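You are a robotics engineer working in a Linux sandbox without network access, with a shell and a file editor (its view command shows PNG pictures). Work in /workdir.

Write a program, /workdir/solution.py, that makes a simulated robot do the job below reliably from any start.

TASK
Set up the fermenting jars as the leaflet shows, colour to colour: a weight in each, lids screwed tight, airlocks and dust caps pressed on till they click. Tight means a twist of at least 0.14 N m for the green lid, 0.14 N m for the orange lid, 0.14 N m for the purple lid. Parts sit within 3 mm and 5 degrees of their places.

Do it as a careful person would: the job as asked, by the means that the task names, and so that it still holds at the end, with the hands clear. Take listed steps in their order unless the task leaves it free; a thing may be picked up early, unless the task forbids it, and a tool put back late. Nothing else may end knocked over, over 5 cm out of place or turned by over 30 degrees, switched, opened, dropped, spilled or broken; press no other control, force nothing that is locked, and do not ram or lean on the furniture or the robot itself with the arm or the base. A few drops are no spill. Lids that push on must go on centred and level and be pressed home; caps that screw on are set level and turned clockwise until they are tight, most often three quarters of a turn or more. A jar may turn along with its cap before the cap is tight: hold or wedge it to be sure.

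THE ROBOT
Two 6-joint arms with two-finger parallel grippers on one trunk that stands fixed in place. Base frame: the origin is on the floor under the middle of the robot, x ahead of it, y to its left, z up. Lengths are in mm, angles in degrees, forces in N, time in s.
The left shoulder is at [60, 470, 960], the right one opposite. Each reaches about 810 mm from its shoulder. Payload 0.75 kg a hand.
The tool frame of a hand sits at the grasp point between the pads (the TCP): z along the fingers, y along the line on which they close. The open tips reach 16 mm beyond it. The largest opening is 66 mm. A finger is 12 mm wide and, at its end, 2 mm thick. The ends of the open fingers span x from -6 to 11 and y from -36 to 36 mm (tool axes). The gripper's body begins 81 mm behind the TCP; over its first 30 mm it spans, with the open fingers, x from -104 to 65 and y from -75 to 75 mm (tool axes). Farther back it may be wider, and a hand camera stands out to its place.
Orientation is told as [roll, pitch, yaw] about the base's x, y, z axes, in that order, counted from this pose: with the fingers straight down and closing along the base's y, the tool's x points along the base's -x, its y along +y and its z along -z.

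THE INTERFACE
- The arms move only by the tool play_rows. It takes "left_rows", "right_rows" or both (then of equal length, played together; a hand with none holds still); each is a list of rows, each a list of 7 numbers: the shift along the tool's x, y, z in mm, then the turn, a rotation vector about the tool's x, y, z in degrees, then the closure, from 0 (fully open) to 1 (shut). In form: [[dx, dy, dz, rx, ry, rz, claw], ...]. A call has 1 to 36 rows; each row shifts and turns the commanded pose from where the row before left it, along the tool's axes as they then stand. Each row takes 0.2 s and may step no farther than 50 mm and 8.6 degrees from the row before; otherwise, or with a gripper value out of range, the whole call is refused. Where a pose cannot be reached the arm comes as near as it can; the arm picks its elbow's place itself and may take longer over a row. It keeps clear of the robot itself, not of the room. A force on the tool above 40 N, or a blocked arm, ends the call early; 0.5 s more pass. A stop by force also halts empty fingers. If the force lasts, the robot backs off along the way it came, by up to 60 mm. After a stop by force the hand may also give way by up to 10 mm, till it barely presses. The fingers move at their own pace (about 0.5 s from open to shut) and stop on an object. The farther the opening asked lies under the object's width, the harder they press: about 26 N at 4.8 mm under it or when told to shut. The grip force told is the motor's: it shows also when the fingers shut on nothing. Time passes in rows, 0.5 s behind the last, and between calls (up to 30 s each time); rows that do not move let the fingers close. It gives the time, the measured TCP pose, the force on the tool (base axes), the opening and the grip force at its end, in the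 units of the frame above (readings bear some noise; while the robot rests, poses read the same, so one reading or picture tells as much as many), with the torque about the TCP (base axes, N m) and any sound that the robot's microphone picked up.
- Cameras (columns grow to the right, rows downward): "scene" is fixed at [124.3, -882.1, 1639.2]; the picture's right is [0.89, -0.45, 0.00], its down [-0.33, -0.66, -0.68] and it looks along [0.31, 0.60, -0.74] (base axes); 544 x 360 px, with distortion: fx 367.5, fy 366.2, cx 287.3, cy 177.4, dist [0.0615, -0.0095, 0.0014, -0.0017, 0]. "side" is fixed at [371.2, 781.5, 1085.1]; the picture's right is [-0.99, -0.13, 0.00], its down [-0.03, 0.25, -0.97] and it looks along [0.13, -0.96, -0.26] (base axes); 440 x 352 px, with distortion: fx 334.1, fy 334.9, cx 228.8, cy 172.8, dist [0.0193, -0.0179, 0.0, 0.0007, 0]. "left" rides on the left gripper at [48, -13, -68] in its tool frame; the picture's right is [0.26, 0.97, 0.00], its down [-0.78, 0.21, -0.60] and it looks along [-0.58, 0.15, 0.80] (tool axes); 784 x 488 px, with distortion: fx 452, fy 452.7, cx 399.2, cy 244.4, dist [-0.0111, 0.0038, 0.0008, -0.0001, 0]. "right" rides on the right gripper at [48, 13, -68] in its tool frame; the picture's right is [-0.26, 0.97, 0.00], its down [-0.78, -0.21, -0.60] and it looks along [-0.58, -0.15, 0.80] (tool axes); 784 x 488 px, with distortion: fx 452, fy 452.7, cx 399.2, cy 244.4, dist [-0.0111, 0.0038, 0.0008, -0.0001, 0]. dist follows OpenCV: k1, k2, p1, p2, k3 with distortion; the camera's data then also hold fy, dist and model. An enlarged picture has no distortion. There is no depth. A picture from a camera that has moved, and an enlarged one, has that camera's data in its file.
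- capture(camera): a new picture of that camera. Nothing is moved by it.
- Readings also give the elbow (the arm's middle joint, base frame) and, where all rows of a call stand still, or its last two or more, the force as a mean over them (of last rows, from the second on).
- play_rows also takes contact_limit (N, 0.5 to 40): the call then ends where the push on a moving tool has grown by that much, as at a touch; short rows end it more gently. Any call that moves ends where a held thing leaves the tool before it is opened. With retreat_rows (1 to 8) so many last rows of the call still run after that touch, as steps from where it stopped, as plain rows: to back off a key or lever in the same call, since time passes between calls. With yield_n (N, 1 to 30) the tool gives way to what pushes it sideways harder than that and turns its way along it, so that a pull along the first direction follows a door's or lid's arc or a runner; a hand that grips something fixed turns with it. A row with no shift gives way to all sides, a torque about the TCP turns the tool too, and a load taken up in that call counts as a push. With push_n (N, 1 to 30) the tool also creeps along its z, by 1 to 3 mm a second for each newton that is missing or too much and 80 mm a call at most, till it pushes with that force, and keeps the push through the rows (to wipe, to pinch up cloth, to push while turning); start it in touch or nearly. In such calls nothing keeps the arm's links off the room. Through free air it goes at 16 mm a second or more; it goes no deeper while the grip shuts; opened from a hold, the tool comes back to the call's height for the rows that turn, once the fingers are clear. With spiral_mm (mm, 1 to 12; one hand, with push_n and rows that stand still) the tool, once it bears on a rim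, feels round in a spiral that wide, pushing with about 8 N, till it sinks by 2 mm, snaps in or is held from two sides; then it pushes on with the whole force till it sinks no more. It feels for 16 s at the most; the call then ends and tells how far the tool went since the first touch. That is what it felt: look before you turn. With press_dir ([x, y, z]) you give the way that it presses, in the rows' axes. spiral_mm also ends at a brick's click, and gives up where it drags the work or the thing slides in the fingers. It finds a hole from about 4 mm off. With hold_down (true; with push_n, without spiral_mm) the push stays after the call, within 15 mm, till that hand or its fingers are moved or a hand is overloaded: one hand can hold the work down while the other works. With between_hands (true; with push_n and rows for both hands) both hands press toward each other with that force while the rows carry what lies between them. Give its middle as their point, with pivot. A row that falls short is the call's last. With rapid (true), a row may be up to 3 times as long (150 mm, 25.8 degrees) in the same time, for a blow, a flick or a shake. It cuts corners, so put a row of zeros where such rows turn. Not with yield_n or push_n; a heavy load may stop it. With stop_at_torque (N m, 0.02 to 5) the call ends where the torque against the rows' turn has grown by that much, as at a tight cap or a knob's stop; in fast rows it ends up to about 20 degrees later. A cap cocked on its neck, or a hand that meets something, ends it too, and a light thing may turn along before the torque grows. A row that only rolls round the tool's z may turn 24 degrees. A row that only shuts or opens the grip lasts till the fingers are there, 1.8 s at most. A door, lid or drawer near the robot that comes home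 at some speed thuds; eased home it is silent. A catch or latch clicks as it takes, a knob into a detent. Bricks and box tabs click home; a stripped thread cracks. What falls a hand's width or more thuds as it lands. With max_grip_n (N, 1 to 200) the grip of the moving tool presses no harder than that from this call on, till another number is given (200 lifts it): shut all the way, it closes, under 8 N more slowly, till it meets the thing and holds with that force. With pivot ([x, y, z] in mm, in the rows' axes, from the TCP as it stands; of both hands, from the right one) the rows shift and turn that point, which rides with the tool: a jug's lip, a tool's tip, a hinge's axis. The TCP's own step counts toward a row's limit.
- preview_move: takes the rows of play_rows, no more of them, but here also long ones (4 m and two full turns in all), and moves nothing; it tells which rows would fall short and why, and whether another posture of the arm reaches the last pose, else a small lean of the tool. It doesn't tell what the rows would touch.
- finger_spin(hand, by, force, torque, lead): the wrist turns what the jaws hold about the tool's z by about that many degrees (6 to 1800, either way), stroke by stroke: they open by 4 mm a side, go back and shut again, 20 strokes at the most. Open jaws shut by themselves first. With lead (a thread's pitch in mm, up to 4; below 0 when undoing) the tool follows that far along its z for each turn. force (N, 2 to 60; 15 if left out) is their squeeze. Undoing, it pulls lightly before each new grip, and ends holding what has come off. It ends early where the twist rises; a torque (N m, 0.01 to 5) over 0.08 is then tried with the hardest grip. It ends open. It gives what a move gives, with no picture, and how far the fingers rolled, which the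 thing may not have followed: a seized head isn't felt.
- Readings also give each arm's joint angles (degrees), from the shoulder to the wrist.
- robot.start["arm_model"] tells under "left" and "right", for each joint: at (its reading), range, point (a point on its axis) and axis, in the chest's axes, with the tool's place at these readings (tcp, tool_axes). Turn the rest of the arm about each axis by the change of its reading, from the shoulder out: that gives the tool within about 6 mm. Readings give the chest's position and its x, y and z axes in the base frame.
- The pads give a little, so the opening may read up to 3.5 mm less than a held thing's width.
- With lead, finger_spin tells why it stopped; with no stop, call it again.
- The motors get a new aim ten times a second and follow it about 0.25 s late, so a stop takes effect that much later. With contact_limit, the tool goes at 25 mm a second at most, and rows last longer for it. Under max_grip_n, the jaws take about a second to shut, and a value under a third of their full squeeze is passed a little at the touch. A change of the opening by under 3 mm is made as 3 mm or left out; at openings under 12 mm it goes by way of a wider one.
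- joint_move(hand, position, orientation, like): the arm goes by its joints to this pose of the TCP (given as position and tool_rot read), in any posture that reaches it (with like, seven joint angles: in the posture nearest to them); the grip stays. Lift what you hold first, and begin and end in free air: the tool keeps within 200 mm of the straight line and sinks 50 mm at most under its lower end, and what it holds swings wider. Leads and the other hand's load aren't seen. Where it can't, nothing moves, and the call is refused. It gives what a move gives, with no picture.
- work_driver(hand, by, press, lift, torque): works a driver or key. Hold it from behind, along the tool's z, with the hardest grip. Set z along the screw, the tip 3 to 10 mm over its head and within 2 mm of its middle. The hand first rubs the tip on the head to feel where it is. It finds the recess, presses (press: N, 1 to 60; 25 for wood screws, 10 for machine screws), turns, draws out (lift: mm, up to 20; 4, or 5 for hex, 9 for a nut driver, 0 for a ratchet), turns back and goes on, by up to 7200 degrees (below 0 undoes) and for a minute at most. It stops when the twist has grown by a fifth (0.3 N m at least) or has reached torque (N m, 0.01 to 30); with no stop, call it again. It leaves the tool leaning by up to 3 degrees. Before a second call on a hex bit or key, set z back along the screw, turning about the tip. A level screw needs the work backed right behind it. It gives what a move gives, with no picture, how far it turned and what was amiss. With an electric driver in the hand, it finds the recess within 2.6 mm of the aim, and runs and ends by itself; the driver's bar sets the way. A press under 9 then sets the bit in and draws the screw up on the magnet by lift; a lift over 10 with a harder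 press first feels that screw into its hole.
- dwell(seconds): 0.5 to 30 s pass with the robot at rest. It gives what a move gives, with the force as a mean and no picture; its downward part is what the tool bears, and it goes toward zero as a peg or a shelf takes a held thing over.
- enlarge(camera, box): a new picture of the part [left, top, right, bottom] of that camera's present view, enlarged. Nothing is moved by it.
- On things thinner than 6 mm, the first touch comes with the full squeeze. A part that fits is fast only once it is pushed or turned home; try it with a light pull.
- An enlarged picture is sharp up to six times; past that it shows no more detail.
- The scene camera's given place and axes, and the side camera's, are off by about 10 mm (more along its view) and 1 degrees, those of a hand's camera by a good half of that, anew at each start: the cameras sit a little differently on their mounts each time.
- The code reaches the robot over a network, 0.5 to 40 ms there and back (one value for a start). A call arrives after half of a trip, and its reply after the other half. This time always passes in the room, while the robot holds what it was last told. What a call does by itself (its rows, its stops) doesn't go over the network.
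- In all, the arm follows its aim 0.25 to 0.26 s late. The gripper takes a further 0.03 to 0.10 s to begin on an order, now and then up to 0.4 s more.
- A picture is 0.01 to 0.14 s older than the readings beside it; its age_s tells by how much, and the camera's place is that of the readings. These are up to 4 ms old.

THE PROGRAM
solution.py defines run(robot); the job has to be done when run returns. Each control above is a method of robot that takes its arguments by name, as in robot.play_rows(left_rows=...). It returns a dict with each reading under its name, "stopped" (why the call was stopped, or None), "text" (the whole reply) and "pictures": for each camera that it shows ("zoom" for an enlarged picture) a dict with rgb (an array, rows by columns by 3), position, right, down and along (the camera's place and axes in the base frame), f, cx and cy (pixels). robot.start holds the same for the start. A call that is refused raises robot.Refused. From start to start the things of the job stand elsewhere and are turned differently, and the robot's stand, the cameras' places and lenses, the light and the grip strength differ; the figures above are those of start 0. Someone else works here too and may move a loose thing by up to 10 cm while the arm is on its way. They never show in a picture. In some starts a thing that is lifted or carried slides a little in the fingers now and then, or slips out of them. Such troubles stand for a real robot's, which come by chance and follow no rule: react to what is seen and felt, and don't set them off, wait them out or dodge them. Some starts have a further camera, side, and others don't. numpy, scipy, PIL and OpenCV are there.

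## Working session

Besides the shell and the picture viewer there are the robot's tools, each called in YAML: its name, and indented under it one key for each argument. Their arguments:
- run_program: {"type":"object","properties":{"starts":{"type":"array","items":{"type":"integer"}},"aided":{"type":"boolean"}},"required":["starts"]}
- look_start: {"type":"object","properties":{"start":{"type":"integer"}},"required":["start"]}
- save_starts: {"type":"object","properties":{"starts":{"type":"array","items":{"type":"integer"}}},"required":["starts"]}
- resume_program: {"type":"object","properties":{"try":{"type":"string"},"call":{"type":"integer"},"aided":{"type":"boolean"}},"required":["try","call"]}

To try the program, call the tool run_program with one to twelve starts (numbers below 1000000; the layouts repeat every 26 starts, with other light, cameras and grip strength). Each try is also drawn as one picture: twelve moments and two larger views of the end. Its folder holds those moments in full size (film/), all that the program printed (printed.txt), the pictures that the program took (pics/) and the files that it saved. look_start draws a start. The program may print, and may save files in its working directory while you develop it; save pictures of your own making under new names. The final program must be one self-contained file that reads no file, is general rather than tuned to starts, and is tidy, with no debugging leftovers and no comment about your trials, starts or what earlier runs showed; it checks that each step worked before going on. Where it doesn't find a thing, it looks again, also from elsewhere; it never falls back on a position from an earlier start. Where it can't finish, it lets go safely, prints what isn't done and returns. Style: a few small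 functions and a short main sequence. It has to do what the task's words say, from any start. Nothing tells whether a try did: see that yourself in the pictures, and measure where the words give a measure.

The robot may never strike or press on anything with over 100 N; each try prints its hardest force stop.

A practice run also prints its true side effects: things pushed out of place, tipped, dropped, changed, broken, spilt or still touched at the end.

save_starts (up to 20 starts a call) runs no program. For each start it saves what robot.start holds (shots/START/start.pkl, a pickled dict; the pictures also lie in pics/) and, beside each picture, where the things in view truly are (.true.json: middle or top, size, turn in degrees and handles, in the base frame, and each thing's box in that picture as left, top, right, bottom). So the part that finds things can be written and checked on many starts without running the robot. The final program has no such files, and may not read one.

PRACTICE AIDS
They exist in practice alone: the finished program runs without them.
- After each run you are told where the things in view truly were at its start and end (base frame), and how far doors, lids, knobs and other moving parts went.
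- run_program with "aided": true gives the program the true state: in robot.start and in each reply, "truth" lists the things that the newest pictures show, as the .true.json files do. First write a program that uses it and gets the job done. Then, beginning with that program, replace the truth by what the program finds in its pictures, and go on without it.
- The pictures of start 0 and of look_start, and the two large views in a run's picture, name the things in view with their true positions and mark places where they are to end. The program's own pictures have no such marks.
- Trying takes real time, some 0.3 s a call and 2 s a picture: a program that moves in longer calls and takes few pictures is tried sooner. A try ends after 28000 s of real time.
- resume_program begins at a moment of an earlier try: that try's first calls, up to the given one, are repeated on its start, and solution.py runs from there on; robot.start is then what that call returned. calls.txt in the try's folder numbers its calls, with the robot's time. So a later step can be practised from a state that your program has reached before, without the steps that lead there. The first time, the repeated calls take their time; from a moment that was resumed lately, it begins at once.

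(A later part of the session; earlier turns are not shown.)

```bash
cd /workdir; mkdir -p tools tmp; cat > tools/overview.py <<'E'
import pickle,json,numpy as np,cv2
from PIL import Image
ims=[]
for i in range(26):
    s=pickle.load(open(f'shots/{i}/start.pkl','rb'))
    im=s['pictures']['scene']['rgb'].copy()
    cv2.putText(im,str(i),(5,25),0,0.9,(255,255,0),2)
    ims.append(im)
    print(i,list(s['pictures']),s['left_position'],s['right_position'],s['chest position'], s['pictures']['scene']['position'], s['pictures']['scene']['f'], s['pictures']['left']['f'], s['pictures']['left']['rgb'].shape, s['pictures']['scene']['rgb'].shape)
    th=json.load(open(f'shots/{i}/pics/000_scene.true.json'))['things']
    print('    ','; '.join(f"{t['name']} {int(t['centre'][0])},{int(t['centre'][1])}"+(f" yaw{int(t['yaw'])}" if 'holder' in t['name'] else '') for t in th))
    print('    ',{t['name']:(t['size'],t['foot_top_z']) for t in th if t['name'] in('jar holder','cabbage jar','pickle weight','green lid','green airlock','green dust cap')})
for k in range(3):
    sub=ims[k*9:(k+1)*9]
    sub=[cv2.resize(a,(544,360)) for a in sub]
    while len(sub)<9: sub.append(np.zeros_like(sub[0]))
    Image.fromarray(np.vstack([np.hstack(sub[r*3:r*3+3]) for r in range(3)])).save(f'tmp/ov{k}.png')
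E
python3 tools/overview.py
```

```text
0 ['scene', 'right', 'left', 'side'] [336.3, 107.0, 982.8] [324.6, -717.8, 1030.1] [-0.0, -0.1, 960.1] [ 124.3 -882.1 1639.2] 367.5 452.0 (488, 784, 3) (360, 544, 3)
     jar holder 630,-124 yaw-107; cabbage jar 565,229; pickle weight 418,-69; carrot jar 675,144; pickle weight 467,-158; beetroot jar 534,90; pickle weight 465,-228; green lid 449,-486; green airlock 759,-417; green dust cap 398,204; orange lid 609,-334; orange airlock 783,-477; orange dust cap 369,23; purple lid 388,-296; purple airlock 735,-356; purple dust cap 400,89
     {'jar holder': ([300.0, 95.0, 30.0], [740.0, 770.0]), 'cabbage jar': ([60.0, 60.0, 110.0], [740.0, 850.0]), 'pickle weight': ([42.0, 42.0, 26.0], [740.0, 766.0]), 'green lid': ([60.0, 60.0, 28.0], [740.0, 768.0]), 'green airlock': ([32.0, 32.0, 72.0], [746.0, 818.0]), 'green dust cap': ([39.0, 39.0, 18.0], [740.0, 758.0])}
1 ['scene', 'right', 'left', 'side'] [345.8, 235.9, 1063.8] [345.1, -70.6, 1001.5] [-0.0, 0.1, 960.0] [ 168.2 -784.9 1500.1] 440.2 452.0 (488, 784, 3) (360, 544, 3)
     jar holder 600,-42 yaw-104; cabbage jar 565,274; pickle weight 441,40; carrot jar 689,214; pickle weight 440,-68; beetroot jar 540,164; pickle weight 428,-139; green lid 461,-374; green airlock 691,-379; green dust cap 354,280; orange lid 549,-294; orange airlock 654,-432; orange dust cap 434,145; purple lid 414,-260; purple airlock 729,-326; purple dust cap 346,130
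     {'jar holder': ([300.0, 95.0, 30.0], [740.0, 770.0]), 'cabbage jar': ([60.0, 60.0, 110.0], [740.0, 850.0]), 'pickle weight': ([42.0, 42.0, 26.0], [740.0, 766.0]), 'green lid': ([60.0, 60.0, 28.0], [740.0, 768.0]), 'green airlock': ([32.0, 32.0, 72.0], [746.0, 818.0]), 'green dust cap': ([39.0, 39.0, 18.0], [740.0, 758.0])}
2 ['scene', 'right', 'left', 'side'] [377.9, 178.6, 1000.2] [366.4, -200.1, 1010.9] [-0.1, -0.2, 960.0] [ 225.3 -816.6 1518.8] 397.4 452.0 (488, 784, 3) (360, 544, 3)
     jar holder 592,-162 yaw-92; cabbage jar 546,211; pickle weight 453,-28; carrot jar 648,175; pickle weight 457,-145; beetroot jar 545,75; pickle weight 485,-276; green lid 521,-496; green airlock 705,-451; green dust cap 468,213; orange lid 558,-410; orange airlock 668,-504; orange dust cap 409,53; purple lid 386,-339; purple airlock 742,-398; purple dust cap 342,41
     {'jar holder': ([300.0, 95.0, 30.0], [740.0, 770.0]), 'cabbage jar': ([60.0, 60.0, 110.0], [740.0, 850.0]), 'pickle weight': ([42.0, 42.0, 26.0], [740.0, 766.0]), 'green lid': ([60.0, 60.0, 28.0], [740.0, 768.0]), 'green airlock': ([32.0, 32.0, 72.0], [746.0, 818.0]), 'green dust cap': ([39.0, 39.0, 18.0], [740.0, 758.0])}
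3 ['scene', 'right', 'left', 'side'] [413.0, 205.3, 978.2] [331.2, -119.2, 1006.9] [-0.1, 0.1, 960.0] [ 855.7 -818.1 1450.8] 402.5 452.0 (488, 784, 3) (360, 544, 3)
     jar holder 613,-135 yaw-80; cabbage jar 549,200; pickle weight 468,-49; carrot jar 681,176; pickle weight 436,-133; beetroot jar 568,106; pickle weight 428,-234; green lid 491,-505; green airlock 714,-404; green dust cap 402,164; orange lid 603,-396; orange airlock 690,-464; orange dust cap 426,48; purple lid 434,-313; purple airlock 738,-343; purple dust cap 483,126
     {'jar holder': ([300.0, 95.0, 30.0], [740.0, 770.0]), 'cabbage jar': ([60.0, 60.0, 110.0], [740.0, 850.0]), 'pickle weight': ([42.0, 42.0, 26.0], [740.0, 766.0]), 'green lid': ([60.0, 60.0, 28.0], [740.0, 768.0]), 'green airlock': ([32.0, 32.0, 72.0], [746.0, 818.0]), 'green dust cap': ([39.0, 39.0, 18.0], [740.0, 758.0])}
4 ['scene', 'right', 'left', 'side'] [330.5, 126.4, 1020.7] [333.6, -112.1, 977.3] [-0.1, -0.0, 960.0] [  65.3 -846.5 1374.2] 462.1 452.0 (488, 784, 3) (360, 544, 3)
     jar holder 626,-133 yaw-87; cabbage jar 611,226; pickle weight 463,-42; carrot jar 651,100; pickle weight 473,-149; beetroot jar 544,123; pickle weight 407,-147; green lid 366,-389; green airlock 672,-428; green dust cap 386,174; orange lid 564,-351; orange airlock 650,-490; orange dust cap 394,41; purple lid 421,-254; purple airlock 693,-367; purple dust cap 450,163
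     {'jar holder': ([300.0, 95.0, 30.0], [740.0, 770.0]), 'cabbage jar': ([60.0, 60.0, 110.0], [740.0, 850.0]), 'pickle weight': ([42.0, 42.0, 26.0], [740.0, 766.0]), 'green lid': ([60.0, 60.0, 28.0], [740.0, 768.0]), 'green airlock': ([32.0, 32.0, 72.0], [746.0, 818.0]), 'green dust cap': ([39.0, 39.0, 18.0], [740.0, 758.0])}
5 ['scene', 'right', 'left', 'side'] [418.1, 226.4, 997.3] [316.4, -156.7, 1020.4] [-0.1, 0.2, 960.1] [-115.2  488.  1943. ] 493.4 452.0 (488, 784, 3) (360, 544, 3)
     jar holder 574,-119 yaw-86; cabbage jar 558,228; pickle weight 424,-56; carrot jar 674,181; pickle weight 455,-141; beetroot jar 559,105; pickle weight 456,-248; green lid 392,-442; green airlock 699,-461; green dust cap 355,121; orange lid 558,-410; orange airlock 739,-512; orange dust cap 396,45; purple lid 442,-334; purple airlock 659,-409; purple dust cap 480,124
     {'jar holder': ([300.0, 95.0, 30.0], [740.0, 770.0]), 'cabbage jar': ([60.0, 60.0, 110.0], [740.0, 850.0]), 'pickle weight': ([42.0, 42.0, 26.0], [740.0, 766.0]), 'green lid': ([60.0, 60.0, 28.0], [740.0, 768.0]), 'green airlock': ([32.0, 32.0, 72.0], [746.0, 818.0]), 'green dust cap': ([39.0, 39.0, 18.0], [740.0, 758.0])}
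6 ['scene', 'right', 'left', 'side'] [322.2, 146.7, 1033.7] [319.7, -150.8, 1044.7] [-0.0, 0.1, 960.0] [ 109.9 -680.7 1613.5] 407.6 452.0 (488, 784, 3) (360, 544, 3)
     jar holder 631,-133 yaw-75; cabbage jar 683,229; pickle weight 476,-60; carrot jar 572,193; pickle weight 466,-154; beetroot jar 669,103; pickle weight 469,-261; green lid 384,-423; green airlock 762,-439; green dust cap 350,170; orange lid 564,-375; orange airlock 739,-500; orange dust cap 364,4; purple lid 348,-249; purple airlock 785,-378; purple dust cap 392,73
     {'jar holder': ([300.0, 95.0, 30.0], [740.0, 770.0]), 'cabbage jar': ([60.0, 60.0, 110.0], [740.0, 850.0]), 'pickle weight': ([42.0, 42.0, 26.0], [740.0, 766.0]), 'green lid': ([60.0, 60.0, 28.0], [740.0, 768.0]), 'green airlock': ([32.0, 32.0, 72.0], [746.0, 818.0]), 'green dust cap': ([39.0, 39.0, 18.0], [740.0, 758.0])}
7 ['scene', 'right', 'left', 'side'] [375.6, 181.7, 988.0] [364.0, -203.7, 1012.6] [-0.2, 0.1, 960.1] [-102.2 -894.5 2259.4] 493.4 452.0 (488, 784, 3) (360, 544, 3)
     jar holder 570,-121 yaw-96; cabbage jar 583,239; pickle weight 445,-23; carrot jar 603,157; pickle weight 421,-137; beetroot jar 563,78; pickle weight 446,-244; green lid 401,-453; green airlock 773,-323; green dust cap 403,201; orange lid 630,-355; orange airlock 792,-385; orange dust cap 379,-14; purple lid 405,-352; purple airlock 754,-261; purple dust cap 432,110
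     {'jar holder': ([300.0, 95.0, 30.0], [740.0, 770.0]), 'cabbage jar': ([60.0, 60.0, 110.0], [740.0, 850.0]), 'pickle weight': ([42.0, 42.0, 26.0], [740.0, 766.0]), 'green lid': ([60.0, 60.0, 28.0], [740.0, 768.0]), 'green airlock': ([32.0, 32.0, 72.0], [746.0, 818.0]), 'green dust cap': ([39.0, 39.0, 18.0], [740.0, 758.0])}
8 ['scene', 'right', 'left', 'side'] [370.6, 192.2, 990.8] [315.7, -158.9, 1028.8] [-0.1, 0.0, 959.9] [   69.3 -1111.6  1648.6] 493.4 452.0 (488, 784, 3) (360, 544, 3)
     jar holder 566,-145 yaw-89; cabbage jar 691,223; pickle weight 465,-33; carrot jar 603,180; pickle weight 461,-110; beetroot jar 605,83; pickle weight 470,-197; green lid 405,-455; green airlock 757,-300; green dust cap 429,202; orange lid 614,-346; orange airlock 737,-362; orange dust cap 348,-66; purple lid 357,-254; purple airlock 776,-238; purple dust cap 512,147
     {'jar holder': ([300.0, 95.0, 30.0], [740.0, 770.0]), 'cabbage jar': ([60.0, 60.0, 110.0], [740.0, 850.0]), 'pickle weight': ([42.0, 42.0, 26.0], [740.0, 766.0]), 'green lid': ([60.0, 60.0, 28.0], [740.0, 768.0]), 'green airlock': ([32.0, 32.0, 72.0], [746.0, 818.0]), 'green dust cap': ([39.0, 39.0, 18.0], [740.0, 758.0])}
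9 ['scene', 'right', 'left', 'side'] [355.2, 221.7, 1072.1] [280.2, -68.4, 1049.5] [-0.1, -0.0, 960.1] [ 379.5  784.6 1376.5] 424.7 452.0 (488, 784, 3) (360, 544, 3)
     jar holder 601,-60 yaw-92; cabbage jar 661,334; pickle weight 454,42; carrot jar 682,194; pickle weight 457,-43; beetroot jar 579,213; pickle weight 463,-117; green lid 544,-351; green airlock 771,-272; green dust cap 474,331; orange lid 579,-263; orange airlock 789,-334; orange dust cap 427,120; purple lid 401,-222; purple airlock 753,-209; purple dust cap 475,180
     {'jar holder': ([300.0, 95.0, 30.0], [740.0, 770.0]), 'cabbage jar': ([60.0, 60.0, 110.0], [740.0, 850.0]), 'pickle weight': ([42.0, 42.0, 26.0], [740.0, 766.0]), 'green lid': ([60.0, 60.0, 28.0], [740.0, 768.0]), 'green airlock': ([32.0, 32.0, 72.0], [746.0, 818.0]), 'green dust cap': ([39.0, 39.0, 18.0], [740.0, 758.0])}
10 ['scene', 'right', 'left', 'side'] [398.9, 280.1, 1043.2] [336.1, -107.2, 1013.6] [-0.1, 0.0, 960.1] [ 251.4 -830.2 1388. ] 464.5 452.0 (488, 784, 3) (360, 544, 3)
     jar holder 627,-67 yaw-92; cabbage jar 626,318; pickle weight 465,52; carrot jar 659,177; pickle weight 468,-58; beetroot jar 567,180; pickle weight 416,-132; green lid 444,-338; green airlock 771,-332; green dust cap 340,197; orange lid 594,-292; orange airlock 749,-394; orange dust cap 478,126; purple lid 494,-242; purple airlock 793,-271; purple dust cap 497,260
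     {'jar holder': ([300.0, 95.0, 30.0], [740.0, 770.0]), 'cabbage jar': ([60.0, 60.0, 110.0], [740.0, 850.0]), 'pickle weight': ([42.0, 42.0, 26.0], [740.0, 766.0]), 'green lid': ([60.0, 60.0, 28.0], [740.0, 768.0]), 'green airlock': ([32.0, 32.0, 72.0], [746.0, 818.0]), 'green dust cap': ([39.0, 39.0, 18.0], [740.0, 758.0])}
11 ['scene', 'right', 'left', 'side'] [338.5, 101.8, 1001.5] [318.2, -153.8, 1056.7] [0.1, -0.1, 960.1] [  77.3 -684.5 1568.9] 425.8 452.0 (488, 784, 3) (360, 544, 3)
     jar holder 634,-170 yaw-83; cabbage jar 572,218; pickle weight 422,-81; carrot jar 650,92; pickle weight 490,-101; beetroot jar 538,86; pickle weight 464,-199; green lid 509,-502; green airlock 771,-425; green dust cap 410,185; orange lid 588,-398; orange airlock 784,-488; orange dust cap 424,-13; purple lid 508,-287; purple airlock 757,-361; purple dust cap 377,55
     {'jar holder': ([300.0, 95.0, 30.0], [740.0, 770.0]), 'cabbage jar': ([60.0, 60.0, 110.0], [740.0, 850.0]), 'pickle weight': ([42.0, 42.0, 26.0], [740.0, 766.0]), 'green lid': ([60.0, 60.0, 28.0], [740.0, 768.0]), 'green airlock': ([32.0, 32.0, 72.0], [746.0, 818.0]), 'green dust cap': ([39.0, 39.0, 18.0], [740.0, 758.0])}
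12 ['scene', 'right', 'left', 'side'] [350.9, 227.5, 1060.2] [280.9, -68.1, 1081.5] [0.1, 0.0, 959.9] [ 316.9  562.4 1656.3] 493.4 452.0 (488, 784, 3) (360, 544, 3)
     jar holder 587,-74 yaw-89; cabbage jar 548,317; pickle weight 474,34; carrot jar 684,148; pickle weight 467,-37; beetroot jar 563,155; pickle weight 496,-106; green lid 484,-400; green airlock 739,-333; green dust cap 382,179; orange lid 630,-310; orange airlock 730,-397; orange dust cap 489,163; purple lid 523,-281; purple airlock 748,-268; purple dust cap 458,222
     {'jar holder': ([300.0, 95.0, 30.0], [740.0, 770.0]), 'cabbage jar': ([60.0, 60.0, 110.0], [740.0, 850.0]), 'pickle weight': ([42.0, 42.0, 26.0], [740.0, 766.0]), 'green lid': ([60.0, 60.0, 28.0], [740.0, 768.0]), 'green airlock': ([32.0, 32.0, 72.0], [746.0, 818.0]), 'green dust cap': ([39.0, 39.0, 18.0], [740.0, 758.0])}
13 ['scene', 'right', 'left', 'side'] [396.1, 129.8, 955.0] [332.9, -115.6, 1011.6] [0.0, 0.1, 959.9] [ 240.  -904.7 1463.7] 423.5 452.0 (488, 784, 3) (360, 544, 3)
     jar holder 625,-124 yaw-99; cabbage jar 674,231; pickle weight 472,-70; carrot jar 566,188; pickle weight 497,-164; beetroot jar 585,99; pickle weight 419,-240; green lid 506,-497; green airlock 684,-410; green dust cap 357,114; orange lid 561,-397; orange airlock 709,-470; orange dust cap 394,11; purple lid 339,-253; purple airlock 659,-350; purple dust cap 445,102
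     {'jar holder': ([300.0, 95.0, 30.0], [740.0, 770.0]), 'cabbage jar': ([60.0, 60.0, 110.0], [740.0, 850.0]), 'pickle weight': ([42.0, 42.0, 26.0], [740.0, 766.0]), 'green lid': ([60.0, 60.0, 28.0], [740.0, 768.0]), 'green airlock': ([32.0, 32.0, 72.0], [746.0, 818.0]), 'green dust cap': ([39.0, 39.0, 18.0], [740.0, 758.0])}
14 ['scene', 'right', 'left', 'side'] [458.8, 339.1, 1008.6] [284.5, -45.3, 1079.5] [-0.1, -0.0, 959.9] [ 805.2  659.2 1497.9] 355.3 452.0 (488, 784, 3) (360, 544, 3)
     jar holder 608,-51 yaw-80; cabbage jar 601,330; pickle weight 436,37; carrot jar 668,202; pickle weight 468,-50; beetroot jar 551,217; pickle weight 471,-137; green lid 460,-351; green airlock 671,-376; green dust cap 459,327; orange lid 575,-282; orange airlock 676,-441; orange dust cap 382,113; purple lid 399,-191; purple airlock 666,-312; purple dust cap 346,194
     {'jar holder': ([300.0, 95.0, 30.0], [740.0, 770.0]), 'cabbage jar': ([60.0, 60.0, 110.0], [740.0, 850.0]), 'pickle weight': ([42.0, 42.0, 26.0], [740.0, 766.0]), 'green lid': ([60.0, 60.0, 28.0], [740.0, 768.0]), 'green airlock': ([32.0, 32.0, 72.0], [746.0, 818.0]), 'green dust cap': ([39.0, 39.0, 18.0], [740.0, 758.0])}
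15 ['scene', 'right', 'left', 'side'] [265.7, 115.8, 1084.6] [270.7, -101.4, 1063.9] [-0.0, -0.1, 960.1] [ 4.0000e-01 -1.0977e+03  1.5603e+03] 493.4 452.0 (488, 784, 3) (360, 544, 3)
     jar holder 601,-128 yaw-84; cabbage jar 560,167; pickle weight 420,-70; carrot jar 663,120; pickle weight 488,-148; beetroot jar 570,80; pickle weight 494,-277; green lid 342,-398; green airlock 789,-325; green dust cap 357,74; orange lid 626,-413; orange airlock 791,-390; orange dust cap 423,9; purple lid 532,-404; purple airlock 787,-260; purple dust cap 424,148
     {'jar holder': ([300.0, 95.0, 30.0], [740.0, 770.0]), 'cabbage jar': ([60.0, 60.0, 110.0], [740.0, 850.0]), 'pickle weight': ([42.0, 42.0, 26.0], [740.0, 766.0]), 'green lid': ([60.0, 60.0, 28.0], [740.0, 768.0]), 'green airlock': ([32.0, 32.0, 72.0], [746.0, 818.0]), 'green dust cap': ([39.0, 39.0, 18.0], [740.0, 758.0])}
16 ['scene', 'right', 'left', 'side'] [334.8, 114.4, 1025.4] [317.4, -726.6, 1062.6] [0.0, 0.1, 960.0] [ 361.5  651.4 1448.3] 456.5 452.0 (488, 784, 3) (360, 544, 3)
     jar holder 626,-140 yaw-69; cabbage jar 568,194; pickle weight 439,-69; carrot jar 656,133; pickle weight 444,-156; beetroot jar 560,98; pickle weight 482,-247; green lid 387,-379; green airlock 698,-457; green dust cap 472,196; orange lid 582,-415; orange airlock 704,-521; orange dust cap 456,29; purple lid 356,-289; purple airlock 692,-392; purple dust cap 340,38
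     {'jar holder': ([300.0, 95.0, 30.0], [740.0, 770.0]), 'cabbage jar': ([60.0, 60.0, 110.0], [740.0, 850.0]), 'pickle weight': ([42.0, 42.0, 26.0], [740.0, 766.0]), 'green lid': ([60.0, 60.0, 28.0], [740.0, 768.0]), 'green airlock': ([32.0, 32.0, 72.0], [746.0, 818.0]), 'green dust cap': ([39.0, 39.0, 18.0], [740.0, 758.0])}
17 ['scene', 'right', 'left', 'side'] [324.0, 141.3, 1057.5] [382.9, -162.9, 984.2] [0.0, 0.1, 959.9] [ 987.1  729.7 1746.1] 493.4 452.0 (488, 784, 3) (360, 544, 3)
     jar holder 633,-148 yaw-88; cabbage jar 543,181; pickle weight 474,-54; carrot jar 663,190; pickle weight 540,-235; beetroot jar 612,63; pickle weight 443,-187; green lid 360,-398; green airlock 763,-424; green dust cap 349,97; orange lid 585,-378; orange airlock 742,-486; orange dust cap 483,49; purple lid 442,-295; purple airlock 784,-363; purple dust cap 417,85
     {'jar holder': ([300.0, 95.0, 30.0], [740.0, 770.0]), 'cabbage jar': ([60.0, 60.0, 110.0], [740.0, 850.0]), 'pickle weight': ([42.0, 42.0, 26.0], [740.0, 766.0]), 'green lid': ([60.0, 60.0, 28.0], [740.0, 768.0]), 'green airlock': ([32.0, 32.0, 72.0], [746.0, 818.0]), 'green dust cap': ([39.0, 39.0, 18.0], [740.0, 758.0])}
18 ['scene', 'right', 'left', 'side'] [365.9, 202.2, 1028.0] [280.8, -65.3, 1065.6] [0.1, -0.1, 960.0] [ 598.5  615.4 1642.2] 401.0 452.0 (488, 784, 3) (360, 544, 3)
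     jar holder 622,-60 yaw-110; cabbage jar 555,330; pickle weight 465,37; carrot jar 687,194; pickle weight 446,-56; beetroot jar 533,172; pickle weight 419,-138; green lid 547,-361; green airlock 700,-353; green dust cap 348,194; orange lid 589,-270; orange airlock 686,-416; orange dust cap 461,124; purple lid 369,-214; purple airlock 714,-289; purple dust cap 459,265
     {'jar holder': ([300.0, 95.0, 30.0], [740.0, 770.0]), 'cabbage jar': ([60.0, 60.0, 110.0], [740.0, 850.0]), 'pickle weight': ([42.0, 42.0, 26.0], [740.0, 766.0]), 'green lid': ([60.0, 60.0, 28.0], [740.0, 768.0]), 'green airlock': ([32.0, 32.0, 72.0], [746.0, 818.0]), 'green dust cap': ([39.0, 39.0, 18.0], [740.0, 758.0])}
19 ['scene', 'right', 'left', 'side'] [330.6, 124.8, 1018.5] [330.4, -124.2, 1050.4] [-0.2, 0.1, 960.1] [ 254.3 -819.2 1418.9] 378.4 452.0 (488, 784, 3) (360, 544, 3)
     jar holder 575,-134 yaw-94; cabbage jar 550,223; pickle weight 406,-132; carrot jar 678,162; pickle weight 472,-157; beetroot jar 543,115; pickle weight 477,-256; green lid 400,-443; green airlock 769,-374; green dust cap 464,237; orange lid 644,-383; orange airlock 736,-430; orange dust cap 452,-25; purple lid 471,-345; purple airlock 802,-319; purple dust cap 453,119
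     {'jar holder': ([300.0, 95.0, 30.0], [740.0, 770.0]), 'cabbage jar': ([60.0, 60.0, 110.0], [740.0, 850.0]), 'pickle weight': ([42.0, 42.0, 26.0], [740.0, 766.0]), 'green lid': ([60.0, 60.0, 28.0], [740.0, 768.0]), 'green airlock': ([32.0, 32.0, 72.0], [746.0, 818.0]), 'green dust cap': ([39.0, 39.0, 18.0], [740.0, 758.0])}
20 ['scene', 'right', 'left', 'side'] [306.1, 178.3, 1065.3] [337.5, -99.7, 985.4] [0.1, 0.1, 960.0] [ 354.1  688.5 1492.5] 446.0 452.0 (488, 784, 3) (360, 544, 3)
     jar holder 583,-46 yaw-101; cabbage jar 539,294; pickle weight 422,47; carrot jar 683,217; pickle weight 443,-70; beetroot jar 557,200; pickle weight 466,-175; green lid 575,-385; green airlock 743,-333; green dust cap 393,285; orange lid 568,-255; orange airlock 775,-389; orange dust cap 416,119; purple lid 380,-194; purple airlock 711,-276; purple dust cap 481,163
     {'jar holder': ([300.0, 95.0, 30.0], [740.0, 770.0]), 'cabbage jar': ([60.0, 60.0, 110.0], [740.0, 850.0]), 'pickle weight': ([42.0, 42.0, 26.0], [740.0, 766.0]), 'green lid': ([60.0, 60.0, 28.0], [740.0, 768.0]), 'green airlock': ([32.0, 32.0, 72.0], [746.0, 818.0]), 'green dust cap': ([39.0, 39.0, 18.0], [740.0, 758.0])}
21 ['scene', 'right', 'left', 'side'] [315.7, 161.1, 1080.3] [376.3, -179.4, 976.3] [-0.1, 0.0, 959.9] [   83.8 -1035.2  1744. ] 493.4 452.0 (488, 784, 3) (360, 544, 3)
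     jar holder 600,-125 yaw-99; cabbage jar 565,181; pickle weight 468,-42; carrot jar 677,172; pickle weight 460,-117; beetroot jar 602,77; pickle weight 462,-229; green lid 573,-513; green airlock 741,-347; green dust cap 463,243; orange lid 575,-385; orange airlock 743,-412; orange dust cap 380,-57; purple lid 413,-364; purple airlock 739,-282; purple dust cap 383,60
     {'jar holder': ([300.0, 95.0, 30.0], [740.0, 770.0]), 'cabbage jar': ([60.0, 60.0, 110.0], [740.0, 850.0]), 'pickle weight': ([42.0, 42.0, 26.0], [740.0, 766.0]), 'green lid': ([60.0, 60.0, 28.0], [740.0, 768.0]), 'green airlock': ([32.0, 32.0, 72.0], [746.0, 818.0]), 'green dust cap': ([39.0, 39.0, 18.0], [740.0, 758.0])}
22 ['scene', 'right', 'left', 'side'] [332.6, 119.4, 1016.0] [314.2, -162.3, 1081.5] [0.1, 0.1, 960.2] [  74.3 -880.4 1389. ] 454.2 452.0 (488, 784, 3) (360, 544, 3)
     jar holder 632,-162 yaw-105; cabbage jar 537,162; pickle weight 448,-67; carrot jar 658,145; pickle weight 479,-138; beetroot jar 555,62; pickle weight 460,-276; green lid 458,-498; green airlock 781,-433; green dust cap 519,246; orange lid 571,-376; orange airlock 777,-498; orange dust cap 357,-23; purple lid 470,-367; purple airlock 785,-369; purple dust cap 417,98
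     {'jar holder': ([300.0, 95.0, 30.0], [740.0, 770.0]), 'cabbage jar': ([60.0, 60.0, 110.0], [740.0, 850.0]), 'pickle weight': ([42.0, 42.0, 26.0], [740.0, 766.0]), 'green lid': ([60.0, 60.0, 28.0], [740.0, 768.0]), 'green airlock': ([32.0, 32.0, 72.0], [746.0, 818.0]), 'green dust cap': ([39.0, 39.0, 18.0], [740.0, 758.0])}
23 ['scene', 'right', 'left', 'side'] [397.8, 122.4, 954.1] [317.1, -154.7, 1042.0] [0.0, 0.0, 960.0] [ 106.1 -767.2 1535.8] 446.3 452.0 (488, 784, 3) (360, 544, 3)
     jar holder 626,-128 yaw-86; cabbage jar 547,213; pickle weight 400,-123; carrot jar 664,106; pickle weight 477,-73; beetroot jar 574,83; pickle weight 479,-266; green lid 362,-361; green airlock 742,-427; green dust cap 371,132; orange lid 604,-379; orange airlock 781,-479; orange dust cap 473,53; purple lid 366,-270; purple airlock 703,-376; purple dust cap 467,113
     {'jar holder': ([300.0, 95.0, 30.0], [740.0, 770.0]), 'cabbage jar': ([60.0, 60.0, 110.0], [740.0, 850.0]), 'pickle weight': ([42.0, 42.0, 26.0], [740.0, 766.0]), 'green lid': ([60.0, 60.0, 28.0], [740.0, 768.0]), 'green airlock': ([32.0, 32.0, 72.0], [746.0, 818.0]), 'green dust cap': ([39.0, 39.0, 18.0], [740.0, 758.0])}
24 ['scene', 'right', 'left', 'side'] [276.0, 87.5, 1056.5] [408.6, -226.4, 975.8] [0.1, 0.2, 960.1] [ 158.5  588.8 1980.2] 493.4 452.0 (488, 784, 3) (360, 544, 3)
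     jar holder 561,-150 yaw-88; cabbage jar 585,229; pickle weight 441,-80; carrot jar 690,146; pickle weight 433,-155; beetroot jar 600,105; pickle weight 465,-283; green lid 446,-487; green airlock 703,-324; green dust cap 379,122; orange lid 568,-408; orange airlock 734,-381; orange dust cap 455,38; purple lid 468,-402; purple airlock 672,-267; purple dust cap 341,-1
     {'jar holder': ([300.0, 95.0, 30.0], [740.0, 770.0]), 'cabbage jar': ([60.0, 60.0, 110.0], [740.0, 850.0]), 'pickle weight': ([42.0, 42.0, 26.0], [740.0, 766.0]), 'green lid': ([60.0, 60.0, 28.0], [740.0, 768.0]), 'green airlock': ([32.0, 32.0, 72.0], [746.0, 818.0]), 'green dust cap': ([39.0, 39.0, 18.0], [740.0, 758.0])}
25 ['scene', 'right', 'left', 'side'] [321.1, 148.6, 1012.0] [269.0, -104.9, 1073.3] [-0.1, 0.1, 960.0] [ 305.  -949.5 1404. ] 427.6 452.0 (488, 784, 3) (360, 544, 3)
     jar holder 599,-166 yaw-102; cabbage jar 548,212; pickle weight 443,-62; carrot jar 662,133; pickle weight 440,-154; beetroot jar 560,83; pickle weight 431,-241; green lid 420,-472; green airlock 758,-455; green dust cap 394,98; orange lid 629,-405; orange airlock 758,-520; orange dust cap 449,18; purple lid 443,-381; purple airlock 759,-390; purple dust cap 460,95
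     {'jar holder': ([300.0, 95.0, 30.0], [740.0, 770.0]), 'cabbage jar': ([60.0, 60.0, 110.0], [740.0, 850.0]), 'pickle weight': ([42.0, 42.0, 26.0], [740.0, 766.0]), 'green lid': ([60.0, 60.0, 28.0], [740.0, 768.0]), 'green airlock': ([32.0, 32.0, 72.0], [746.0, 818.0]), 'green dust cap': ([39.0, 39.0, 18.0], [740.0, 758.0])}
```

View /workdir/tmp/ov0.png

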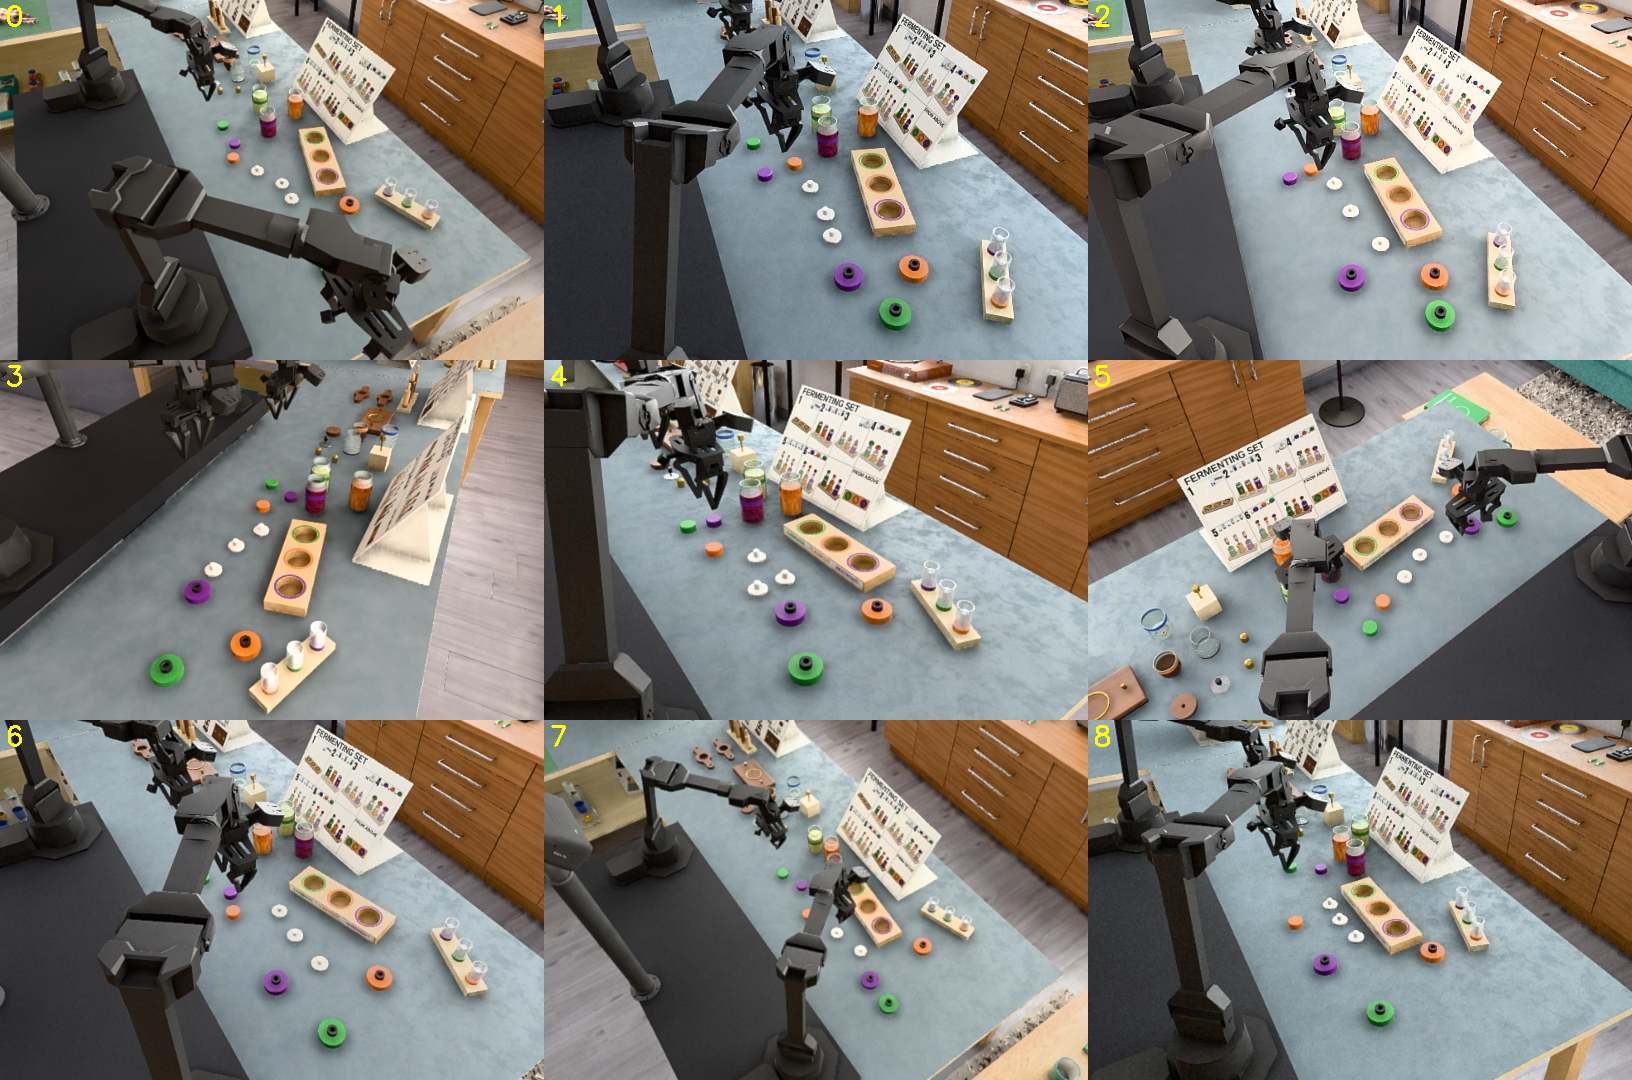

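View /workdir/tmp/ov1.png

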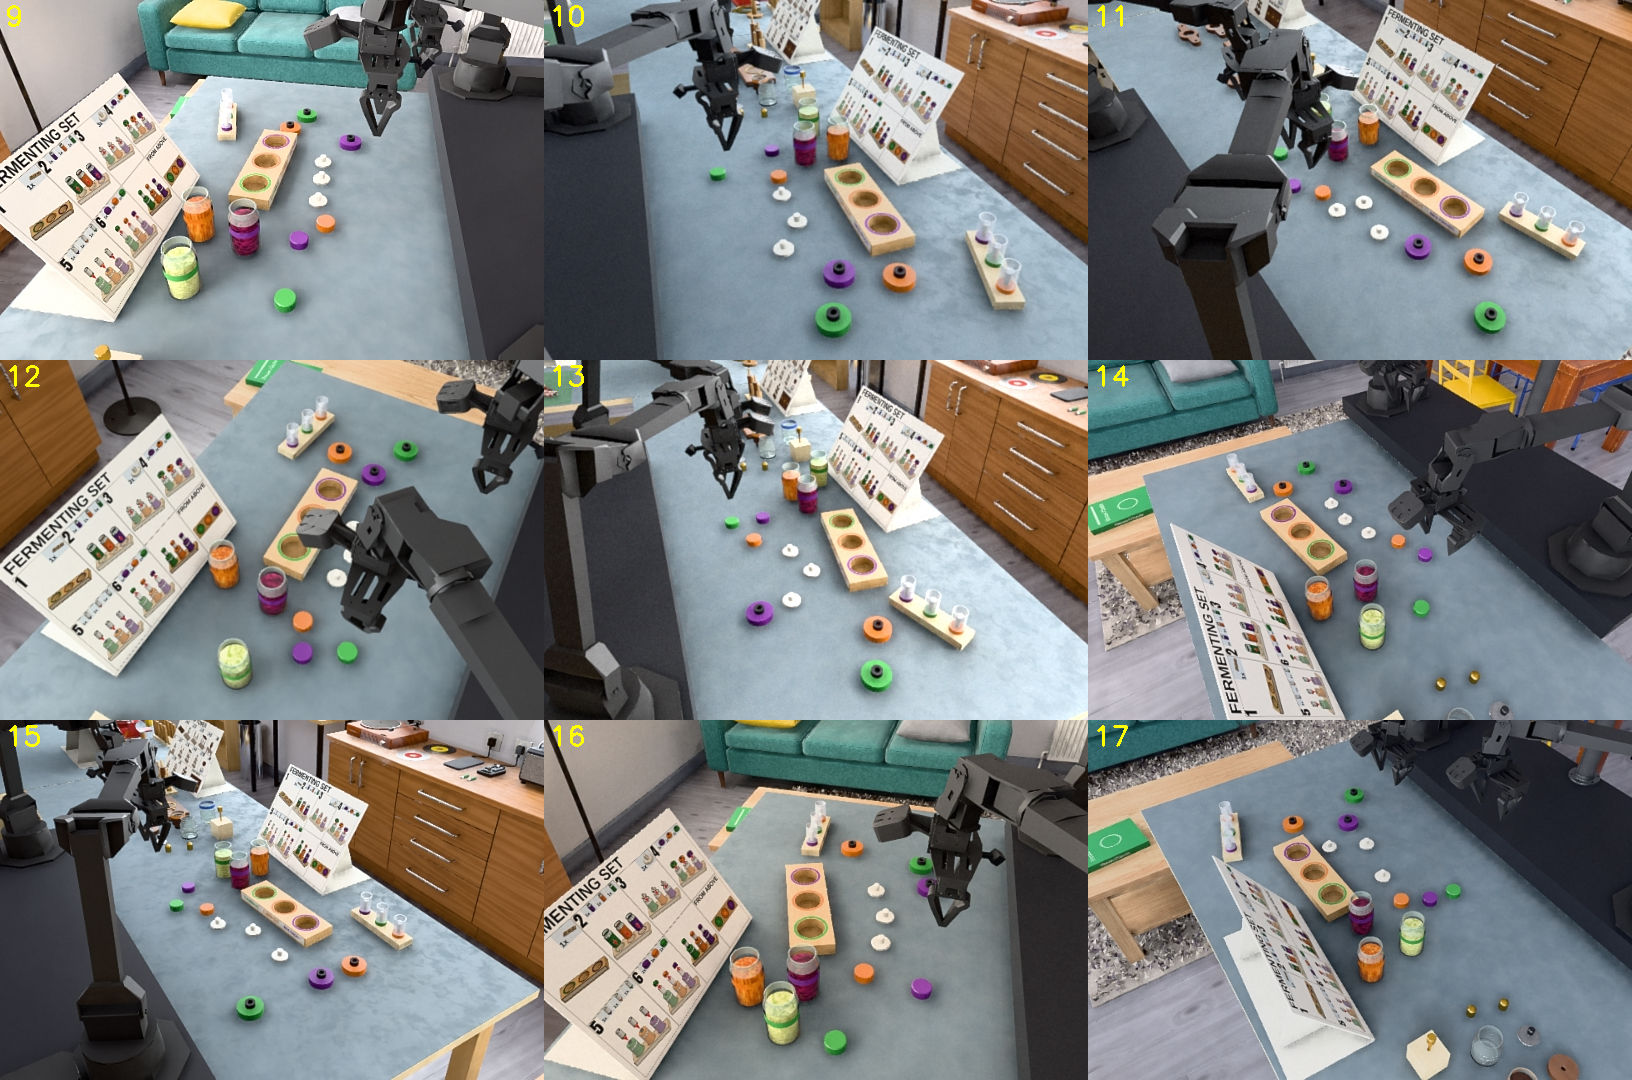

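```bash
cd /workdir; cat > solution.py <<'E'
import numpy as np, os, sys, time
def run(robot):
    print(os.getcwd(), os.listdir('.'), os.path.exists('/workdir/tools'), sys.version)
    print([m for m in dir(robot) if not m.startswith('_')])
    r=robot.enlarge(camera='scene',box=[255,20,395,150])
    print(r['text']); print({k:(v.shape if k=='rgb' else v) for k,v in r['pictures']['zoom'].items()})
    r=robot.enlarge(camera='scene',box=[360,190,460,300])
    r=robot.enlarge(camera='scene',box=[200,190,350,330])
    r=robot.enlarge(camera='scene',box=[235,150,360,240])
    r=robot.capture(camera='left')
    print(r['text'], list(r))
    r=robot.play_rows(left_rows=[[0,0,0,0,0,0,0]])
    print(r['text'], list(r), list(r['pictures']))
    print(r.get('truth'))
E
```

```text
(no output)
```

run_program:
  starts: [4]
  aided: true

```text
start 4: the program ran to its end; ended at 1 s after 6 calls; force stops 0; side effects: none; picture: runs/003_start4/film.png
truly, at the start (base frame, mm): jar holder middle [626.0, -133.0, 755.0], turned -87.0 degrees; cabbage jar middle [611.0, 226.0, 795.0], turned -71.0 degrees; pickle weight middle [463.0, -42.0, 753.0], turned -80.0 degrees; carrot jar middle [651.0, 100.0, 795.0], turned -90.0 degrees; pickle weight middle [473.0, -149.0, 753.0], turned -76.0 degrees; beetroot jar middle [544.0, 123.0, 795.0], turned -113.0 degrees; pickle weight middle [407.0, -147.0, 753.0], turned -79.0 degrees; green lid middle [366.0, -389.0, 754.0], turned -68.0 degrees; green airlock middle [672.0, -428.0, 782.0], turned -109.0 degrees; green dust cap middle [386.0, 174.0, 749.0], turned -97.0 degrees; orange lid middle [564.0, -351.0, 754.0], turned -78.0 degrees; orange airlock middle [650.0, -490.0, 782.0], turned -109.0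 degrees; orange dust cap middle [394.0, 41.0, 749.0], turned -113.0 degrees; purple lid middle [421.0, -254.0, 754.0], turned -74.0 degrees; purple airlock middle [693.0, -367.0, 782.0], turned -109.0 degrees; purple dust cap middle [450.0, 163.0, 749.0], turned -95.0 degrees
truly, at the end (base frame, mm): jar holder middle [626.0, -133.0, 755.0], turned -87.0 degrees; cabbage jar middle [611.0, 226.0, 795.0], turned -71.0 degrees; pickle weight middle [463.0, -42.0, 753.0], turned -80.0 degrees; carrot jar middle [651.0, 100.0, 795.0], turned -90.0 degrees; pickle weight middle [473.0, -149.0, 753.0], turned -76.0 degrees; beetroot jar middle [544.0, 123.0, 795.0], turned -113.0 degrees; pickle weight middle [407.0, -147.0, 753.0], turned -79.0 degrees; green lid middle [366.0, -389.0, 754.0], turned -68.0 degrees; green airlock middle [672.0, -428.0, 782.0], turned -109.0 degrees; green dust cap middle [386.0, 174.0, 749.0], turned -97.0 degrees; orange lid middle [564.0, -351.0, 754.0], turned -78.0 degrees; orange airlock middle [650.0, -490.0, 782.0], turned -109.0 degrees; orange dust cap middle [394.0, 41.0, 749.0], turned -113.0 degrees; purple lid middle [421.0, -254.0, 754.0], turned -74.0 degrees; purple airlock middle [693.0, -367.0, 782.0], turned -109.0 degrees; purple dust cap middle [450.0, 163.0, 749.0], turned -95.0 degrees
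rce', 'right_moment', 'right_finger_gap', 'right_grasp_force', 'right_joint angles', 'right_elbow', "left joints allow a turn about the tool's z of", 'chest position', 'chest axes', 'truth', 'pictures'] []
[{'name': 'jar holder', 'centre': [626.0, -133.0, 755.0], 'size': [300.0, 95.0, 30.0], 'yaw': -87.0, 'tilt': 0, 'foot_top_z': [740.0, 770.0]}, {'name': 'cabbage jar', 'centre': [611.0, 226.0, 795.0], 'size': [60.0, 60.0, 110.0], 'yaw': -71.0, 'tilt': 0, 'foot_top_z': [740.0, 850.0]}, {'name': 'pickle weight', 'centre': [463.0, -42.0, 753.0], 'size': [42.0, 42.0, 26.0], 'yaw': -80.0, 'tilt': 0, 'foot_top_z': [740.0, 766.0]}, {'name': 'carrot jar', 'centre': [651.0, 100.0, 795.0], 'size': [60.0, 60.0, 110.0], 'yaw': -90.0, 'tilt': 0, 'foot_top_z': [740.0, 850.0]}, {'name': 'pickle weight', 'centre': [473.0, -149.0, 753.0], 'size': [42.0, 42.0, 26.0], 'yaw': -76.0, 'tilt': 0, 'foot_top_z': [740.0, 766.0]}, {'name': 'beetroot jar', 'centre': [544.0, 123.0, 795.0], 'size': [60.0, 60.0, 110.0], 'yaw': -113.0, 'tilt': 0, 'foot_top_z': [740.0, 850.0]}, {'name': 'pickle weight', 'centre': [407.0, -147.0, 753.0], 'size': [42.0, 42.0, 26.0], 'yaw': -79.0, 'tilt': 0, 'foot_top_z': [740.0, 766.0]}, {'name': 'green lid', 'centre': [366.0, -389.0, 754.0], 'size': [60.0, 60.0, 28.0], 'yaw': -68.0, 'tilt': 0, 'foot_top_z': [740.0, 768.0]}, {'name': 'green airlock', 'centre': [672.0, -428.0, 782.0], 'size': [32.0, 32.0, 72.0], 'yaw': -109.0, 'tilt': 0, 'foot_top_z': [746.0, 818.0]}, {'name': 'green dust cap', 'centre': [386.0, 174.0, 749.0], 'size': [39.0, 39.0, 18.0], 'yaw': -97.0, 'tilt': 0, 'foot_top_z': [740.0, 758.0]}, {'name': 'orange lid', 'centre': [564.0, -351.0, 754.0], 'size': [60.0, 60.0, 28.0], 'yaw': -78.0, 'tilt': 0, 'foot_top_z': [740.0, 768.0]}, {'name': 'orange airlock',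 'centre': [650.0, -490.0, 782.0], 'size': [32.0, 32.0, 72.0], 'yaw': -109.0, 'tilt': 0, 'foot_top_z': [746.0, 818.0]}, {'name': 'orange dust cap', 'centre': [394.0, 41.0, 749.0], 'size': [39.0, 39.0, 18.0], 'yaw': -113.0, 'tilt': 0, 'foot_top_z': [740.0, 758.0]}, {'name': 'purple lid', 'centre': [421.0, -254.0, 754.0], 'size': [60.0, 60.0, 28.0], 'yaw': -74.0, 'tilt': 0, 'foot_top_z': [740.0, 768.0]}, {'name': 'purple airlock', 'centre': [693.0, -367.0, 782.0], 'size': [32.0, 32.0, 72.0], 'yaw': -109.0, 'tilt': 0, 'foot_top_z': [746.0, 818.0]}, {'name': 'purple dust cap', 'centre': [450.0, 163.0, 749.0], 'size': [39.0, 39.0, 18.0], 'yaw': -95.0, 'tilt': 0, 'foot_top_z': [740.0, 758.0]}]
```

```bash
cd /workdir; ls -R runs | head -50; cut -c1-1500 runs/003_start4/printed.txt; cat runs/003_start4/calls.txt
```

```text
runs:
003_start4

runs/003_start4:
calls.txt
film
film.png
pics
printed.txt
solution.py

runs/003_start4/film:
00_0s.png
01_0s.png
02_0s.png
03_0s.png
04_0s.png
05_0s.png
06_1s.png
07_1s.png
08_1s.png
09_1s.png
10_1s.png
11_1s.png

runs/003_start4/pics:
000_left.json
000_left.png
000_right.json
000_right.png
000_scene.json
000_scene.png
000_side.json
000_side.png
001_zoom.json
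001_zoom.png
002_zoom.json
002_zoom.png
003_zoom.json
003_zoom.png
004_zoom.json
004_zoom.png
005_left.json
005_left.png
/workdir/runs/003_start4 ['.link', 'solution.py', 'printed.txt', 'pics'] True 3.13.15 (main, Aug  5 2026, 12:25:43) [GCC 15.3.0]
['Refused', 'start']
2.77 times; it has an f, cx and cy of its own
{'position': array([  65.3, -846.5, 1374.2]), 'right': array([ 0.7962, -0.605 ,  0.    ]), 'down': array([-0.329 , -0.433 , -0.8392]), 'along': array([ 0.5078,  0.6682, -0.5438]), 'f': 1277.9, 'cx': 167.9, 'cy': 434.3, 'age_s': 0.091, 'rgb': (358, 544, 3)}
taken ['stopped', 'text', 'taken', 'truth', 'pictures']
time: 0.8
left_position: [331.2, 125.7, 1020.6]
left_tool_rot: [0.8, 0.6, -0.2]
left_contact_force: [4.0, -4.3, 2.2]
left_mean force: [2.99, -3.56, 1.9]
left_moment: [0.12, 0.01, 0.02]
left_finger_gap: 66.0
left_grasp_force: 0.1
left_joint angles: [51.8, 16.4, 0.0, 75.6, 0.0, 89.0, 51.5]
left_elbow: [148.1, 358.0, 1231.1]
right_position: [333.6, -112.1, 977.3]
right_tool_rot: [-0.9, 0.9, 0.3]
right_contact_force: [1.1, 2.2, -0.1]
right_mean force: [1.07, 1.61, 0.67]
right_moment: [-0.03, 0.0, 0.0]
right_finger_gap: 66.0
right_grasp_force: 0.1
right_joint angles: [52.5, 19.9, 0.0, 78.7, 0.2, 82.7, 52.2]
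right_elbow: [156.0, -343.8, 1221.9]
left joints allow a turn about the tool's z of: [220.0, -120.0]
chest position: [-0.1, -0.0, 960.0]
chest axes: [[1.0, 0.0, 0.0], [0.0, 1.0, 0.0], [0.0, 0.0, 1.0]] ['stopped', 'text', 'time', 'left_position', 'left_tool_rot', 'left_contact_force', 'left_mean force', 'left_moment', 'left_finger_gap', 'left_grasp_force', 'left_joint angles', 'left_elbow', 'right_position', 'right_tool_rot', 'right_contact_force', 'right_mean force', 'right_moment', 'right_finger_gap', 'right_grasp_force', 'right_joint angles', 'right_elbow', "left joints allow a turn about the tool's z of", 'chest position', 'chest axes', 'truth', 'pictures'] []
[{'name': 'jar holder', 'centre': [626.0, -133.0, 755.0], 'size': [300.0, 95.0, 30.0], 'yaw': -87.0, 'tilt': 0, 'foot_top_z': [740.0, 770.0]}, {'name': 'cabbage jar', 'centre': [611.0, 226.0, 795.0], 'size': [60.0, 60.0, 110.0], 'yaw': -71.0, 'tilt': 0, 'foot_top_z': [740.0, 850.0]}, {'name': 'pickle weight', 'centre': [463.0, -42.0, 753.0], 'size': [42.0, 42.0, 26.0], 'yaw': -80.0, 'tilt': 0, 'foot_top_z': [740.0, 766.0]}, {'name': 'carrot jar', 'centre': [651.0, 100.0, 795.0], 'size': [60.0, 60.0, 110.0], 'yaw': -90.0, 'tilt': 0, 'foot_top_z': [740.0, 850.0]}, {'name': 'pickle weight', 'centre': [473.0, -149.0, 753.0], 'size': [42.0, 42.0, 26.0], 'yaw': -76.0, 'tilt': 0, 'foot_top_z': [740.0, 766.0]}, {'name': 'beetroot jar', 'centre': [544.0, 123.0, 795.0], 'size': [60.0, 60.0, 110.0], 'yaw': -113.0, 'tilt': 0, 'foot_top_z': [740.0, 850.0]}, {'name': 'pickle weight', 'centre': [407.0, -147.0, 753.0], 'size': [42.0, 42.0, 26.0], 'yaw': -79.0, 'tilt': 0, 'foot_top_z': [740.0, 766.0]}, {'name': 'green lid', 'centre': [366.0, -389.0, 754.0], 'size': [60.0, 60.0, 28.0], 'yaw': -68.0, 'tilt': 0, 'foot_top_z': [740.0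, 768.0]}, {'name': 'green airlock', 'centre': [672.0, -428.0, 782.0], 'size': [32.0, 32.0, 72.0], 'yaw': -109.0, 'tilt': 0, 'foot_top_z': [746.0, 818.0]}, {'name': 'green dust cap', 'centre': [386.0, 174.0, 749.0], 'size': [39.0, 39.0, 18.0], 'yaw': -97.0, 'tilt': 0, 'foot_top_z': [740.0, 758.0]}, {'name': 'orange lid', 'centre': [564.0, -351.0, 754.0], 'size': [60.0
1 0.1 s enlarge
2 0.1 s enlarge
3 0.1 s enlarge
4 0.1 s enlarge
5 0.1 s capture
6 0.8 s play_rows
```

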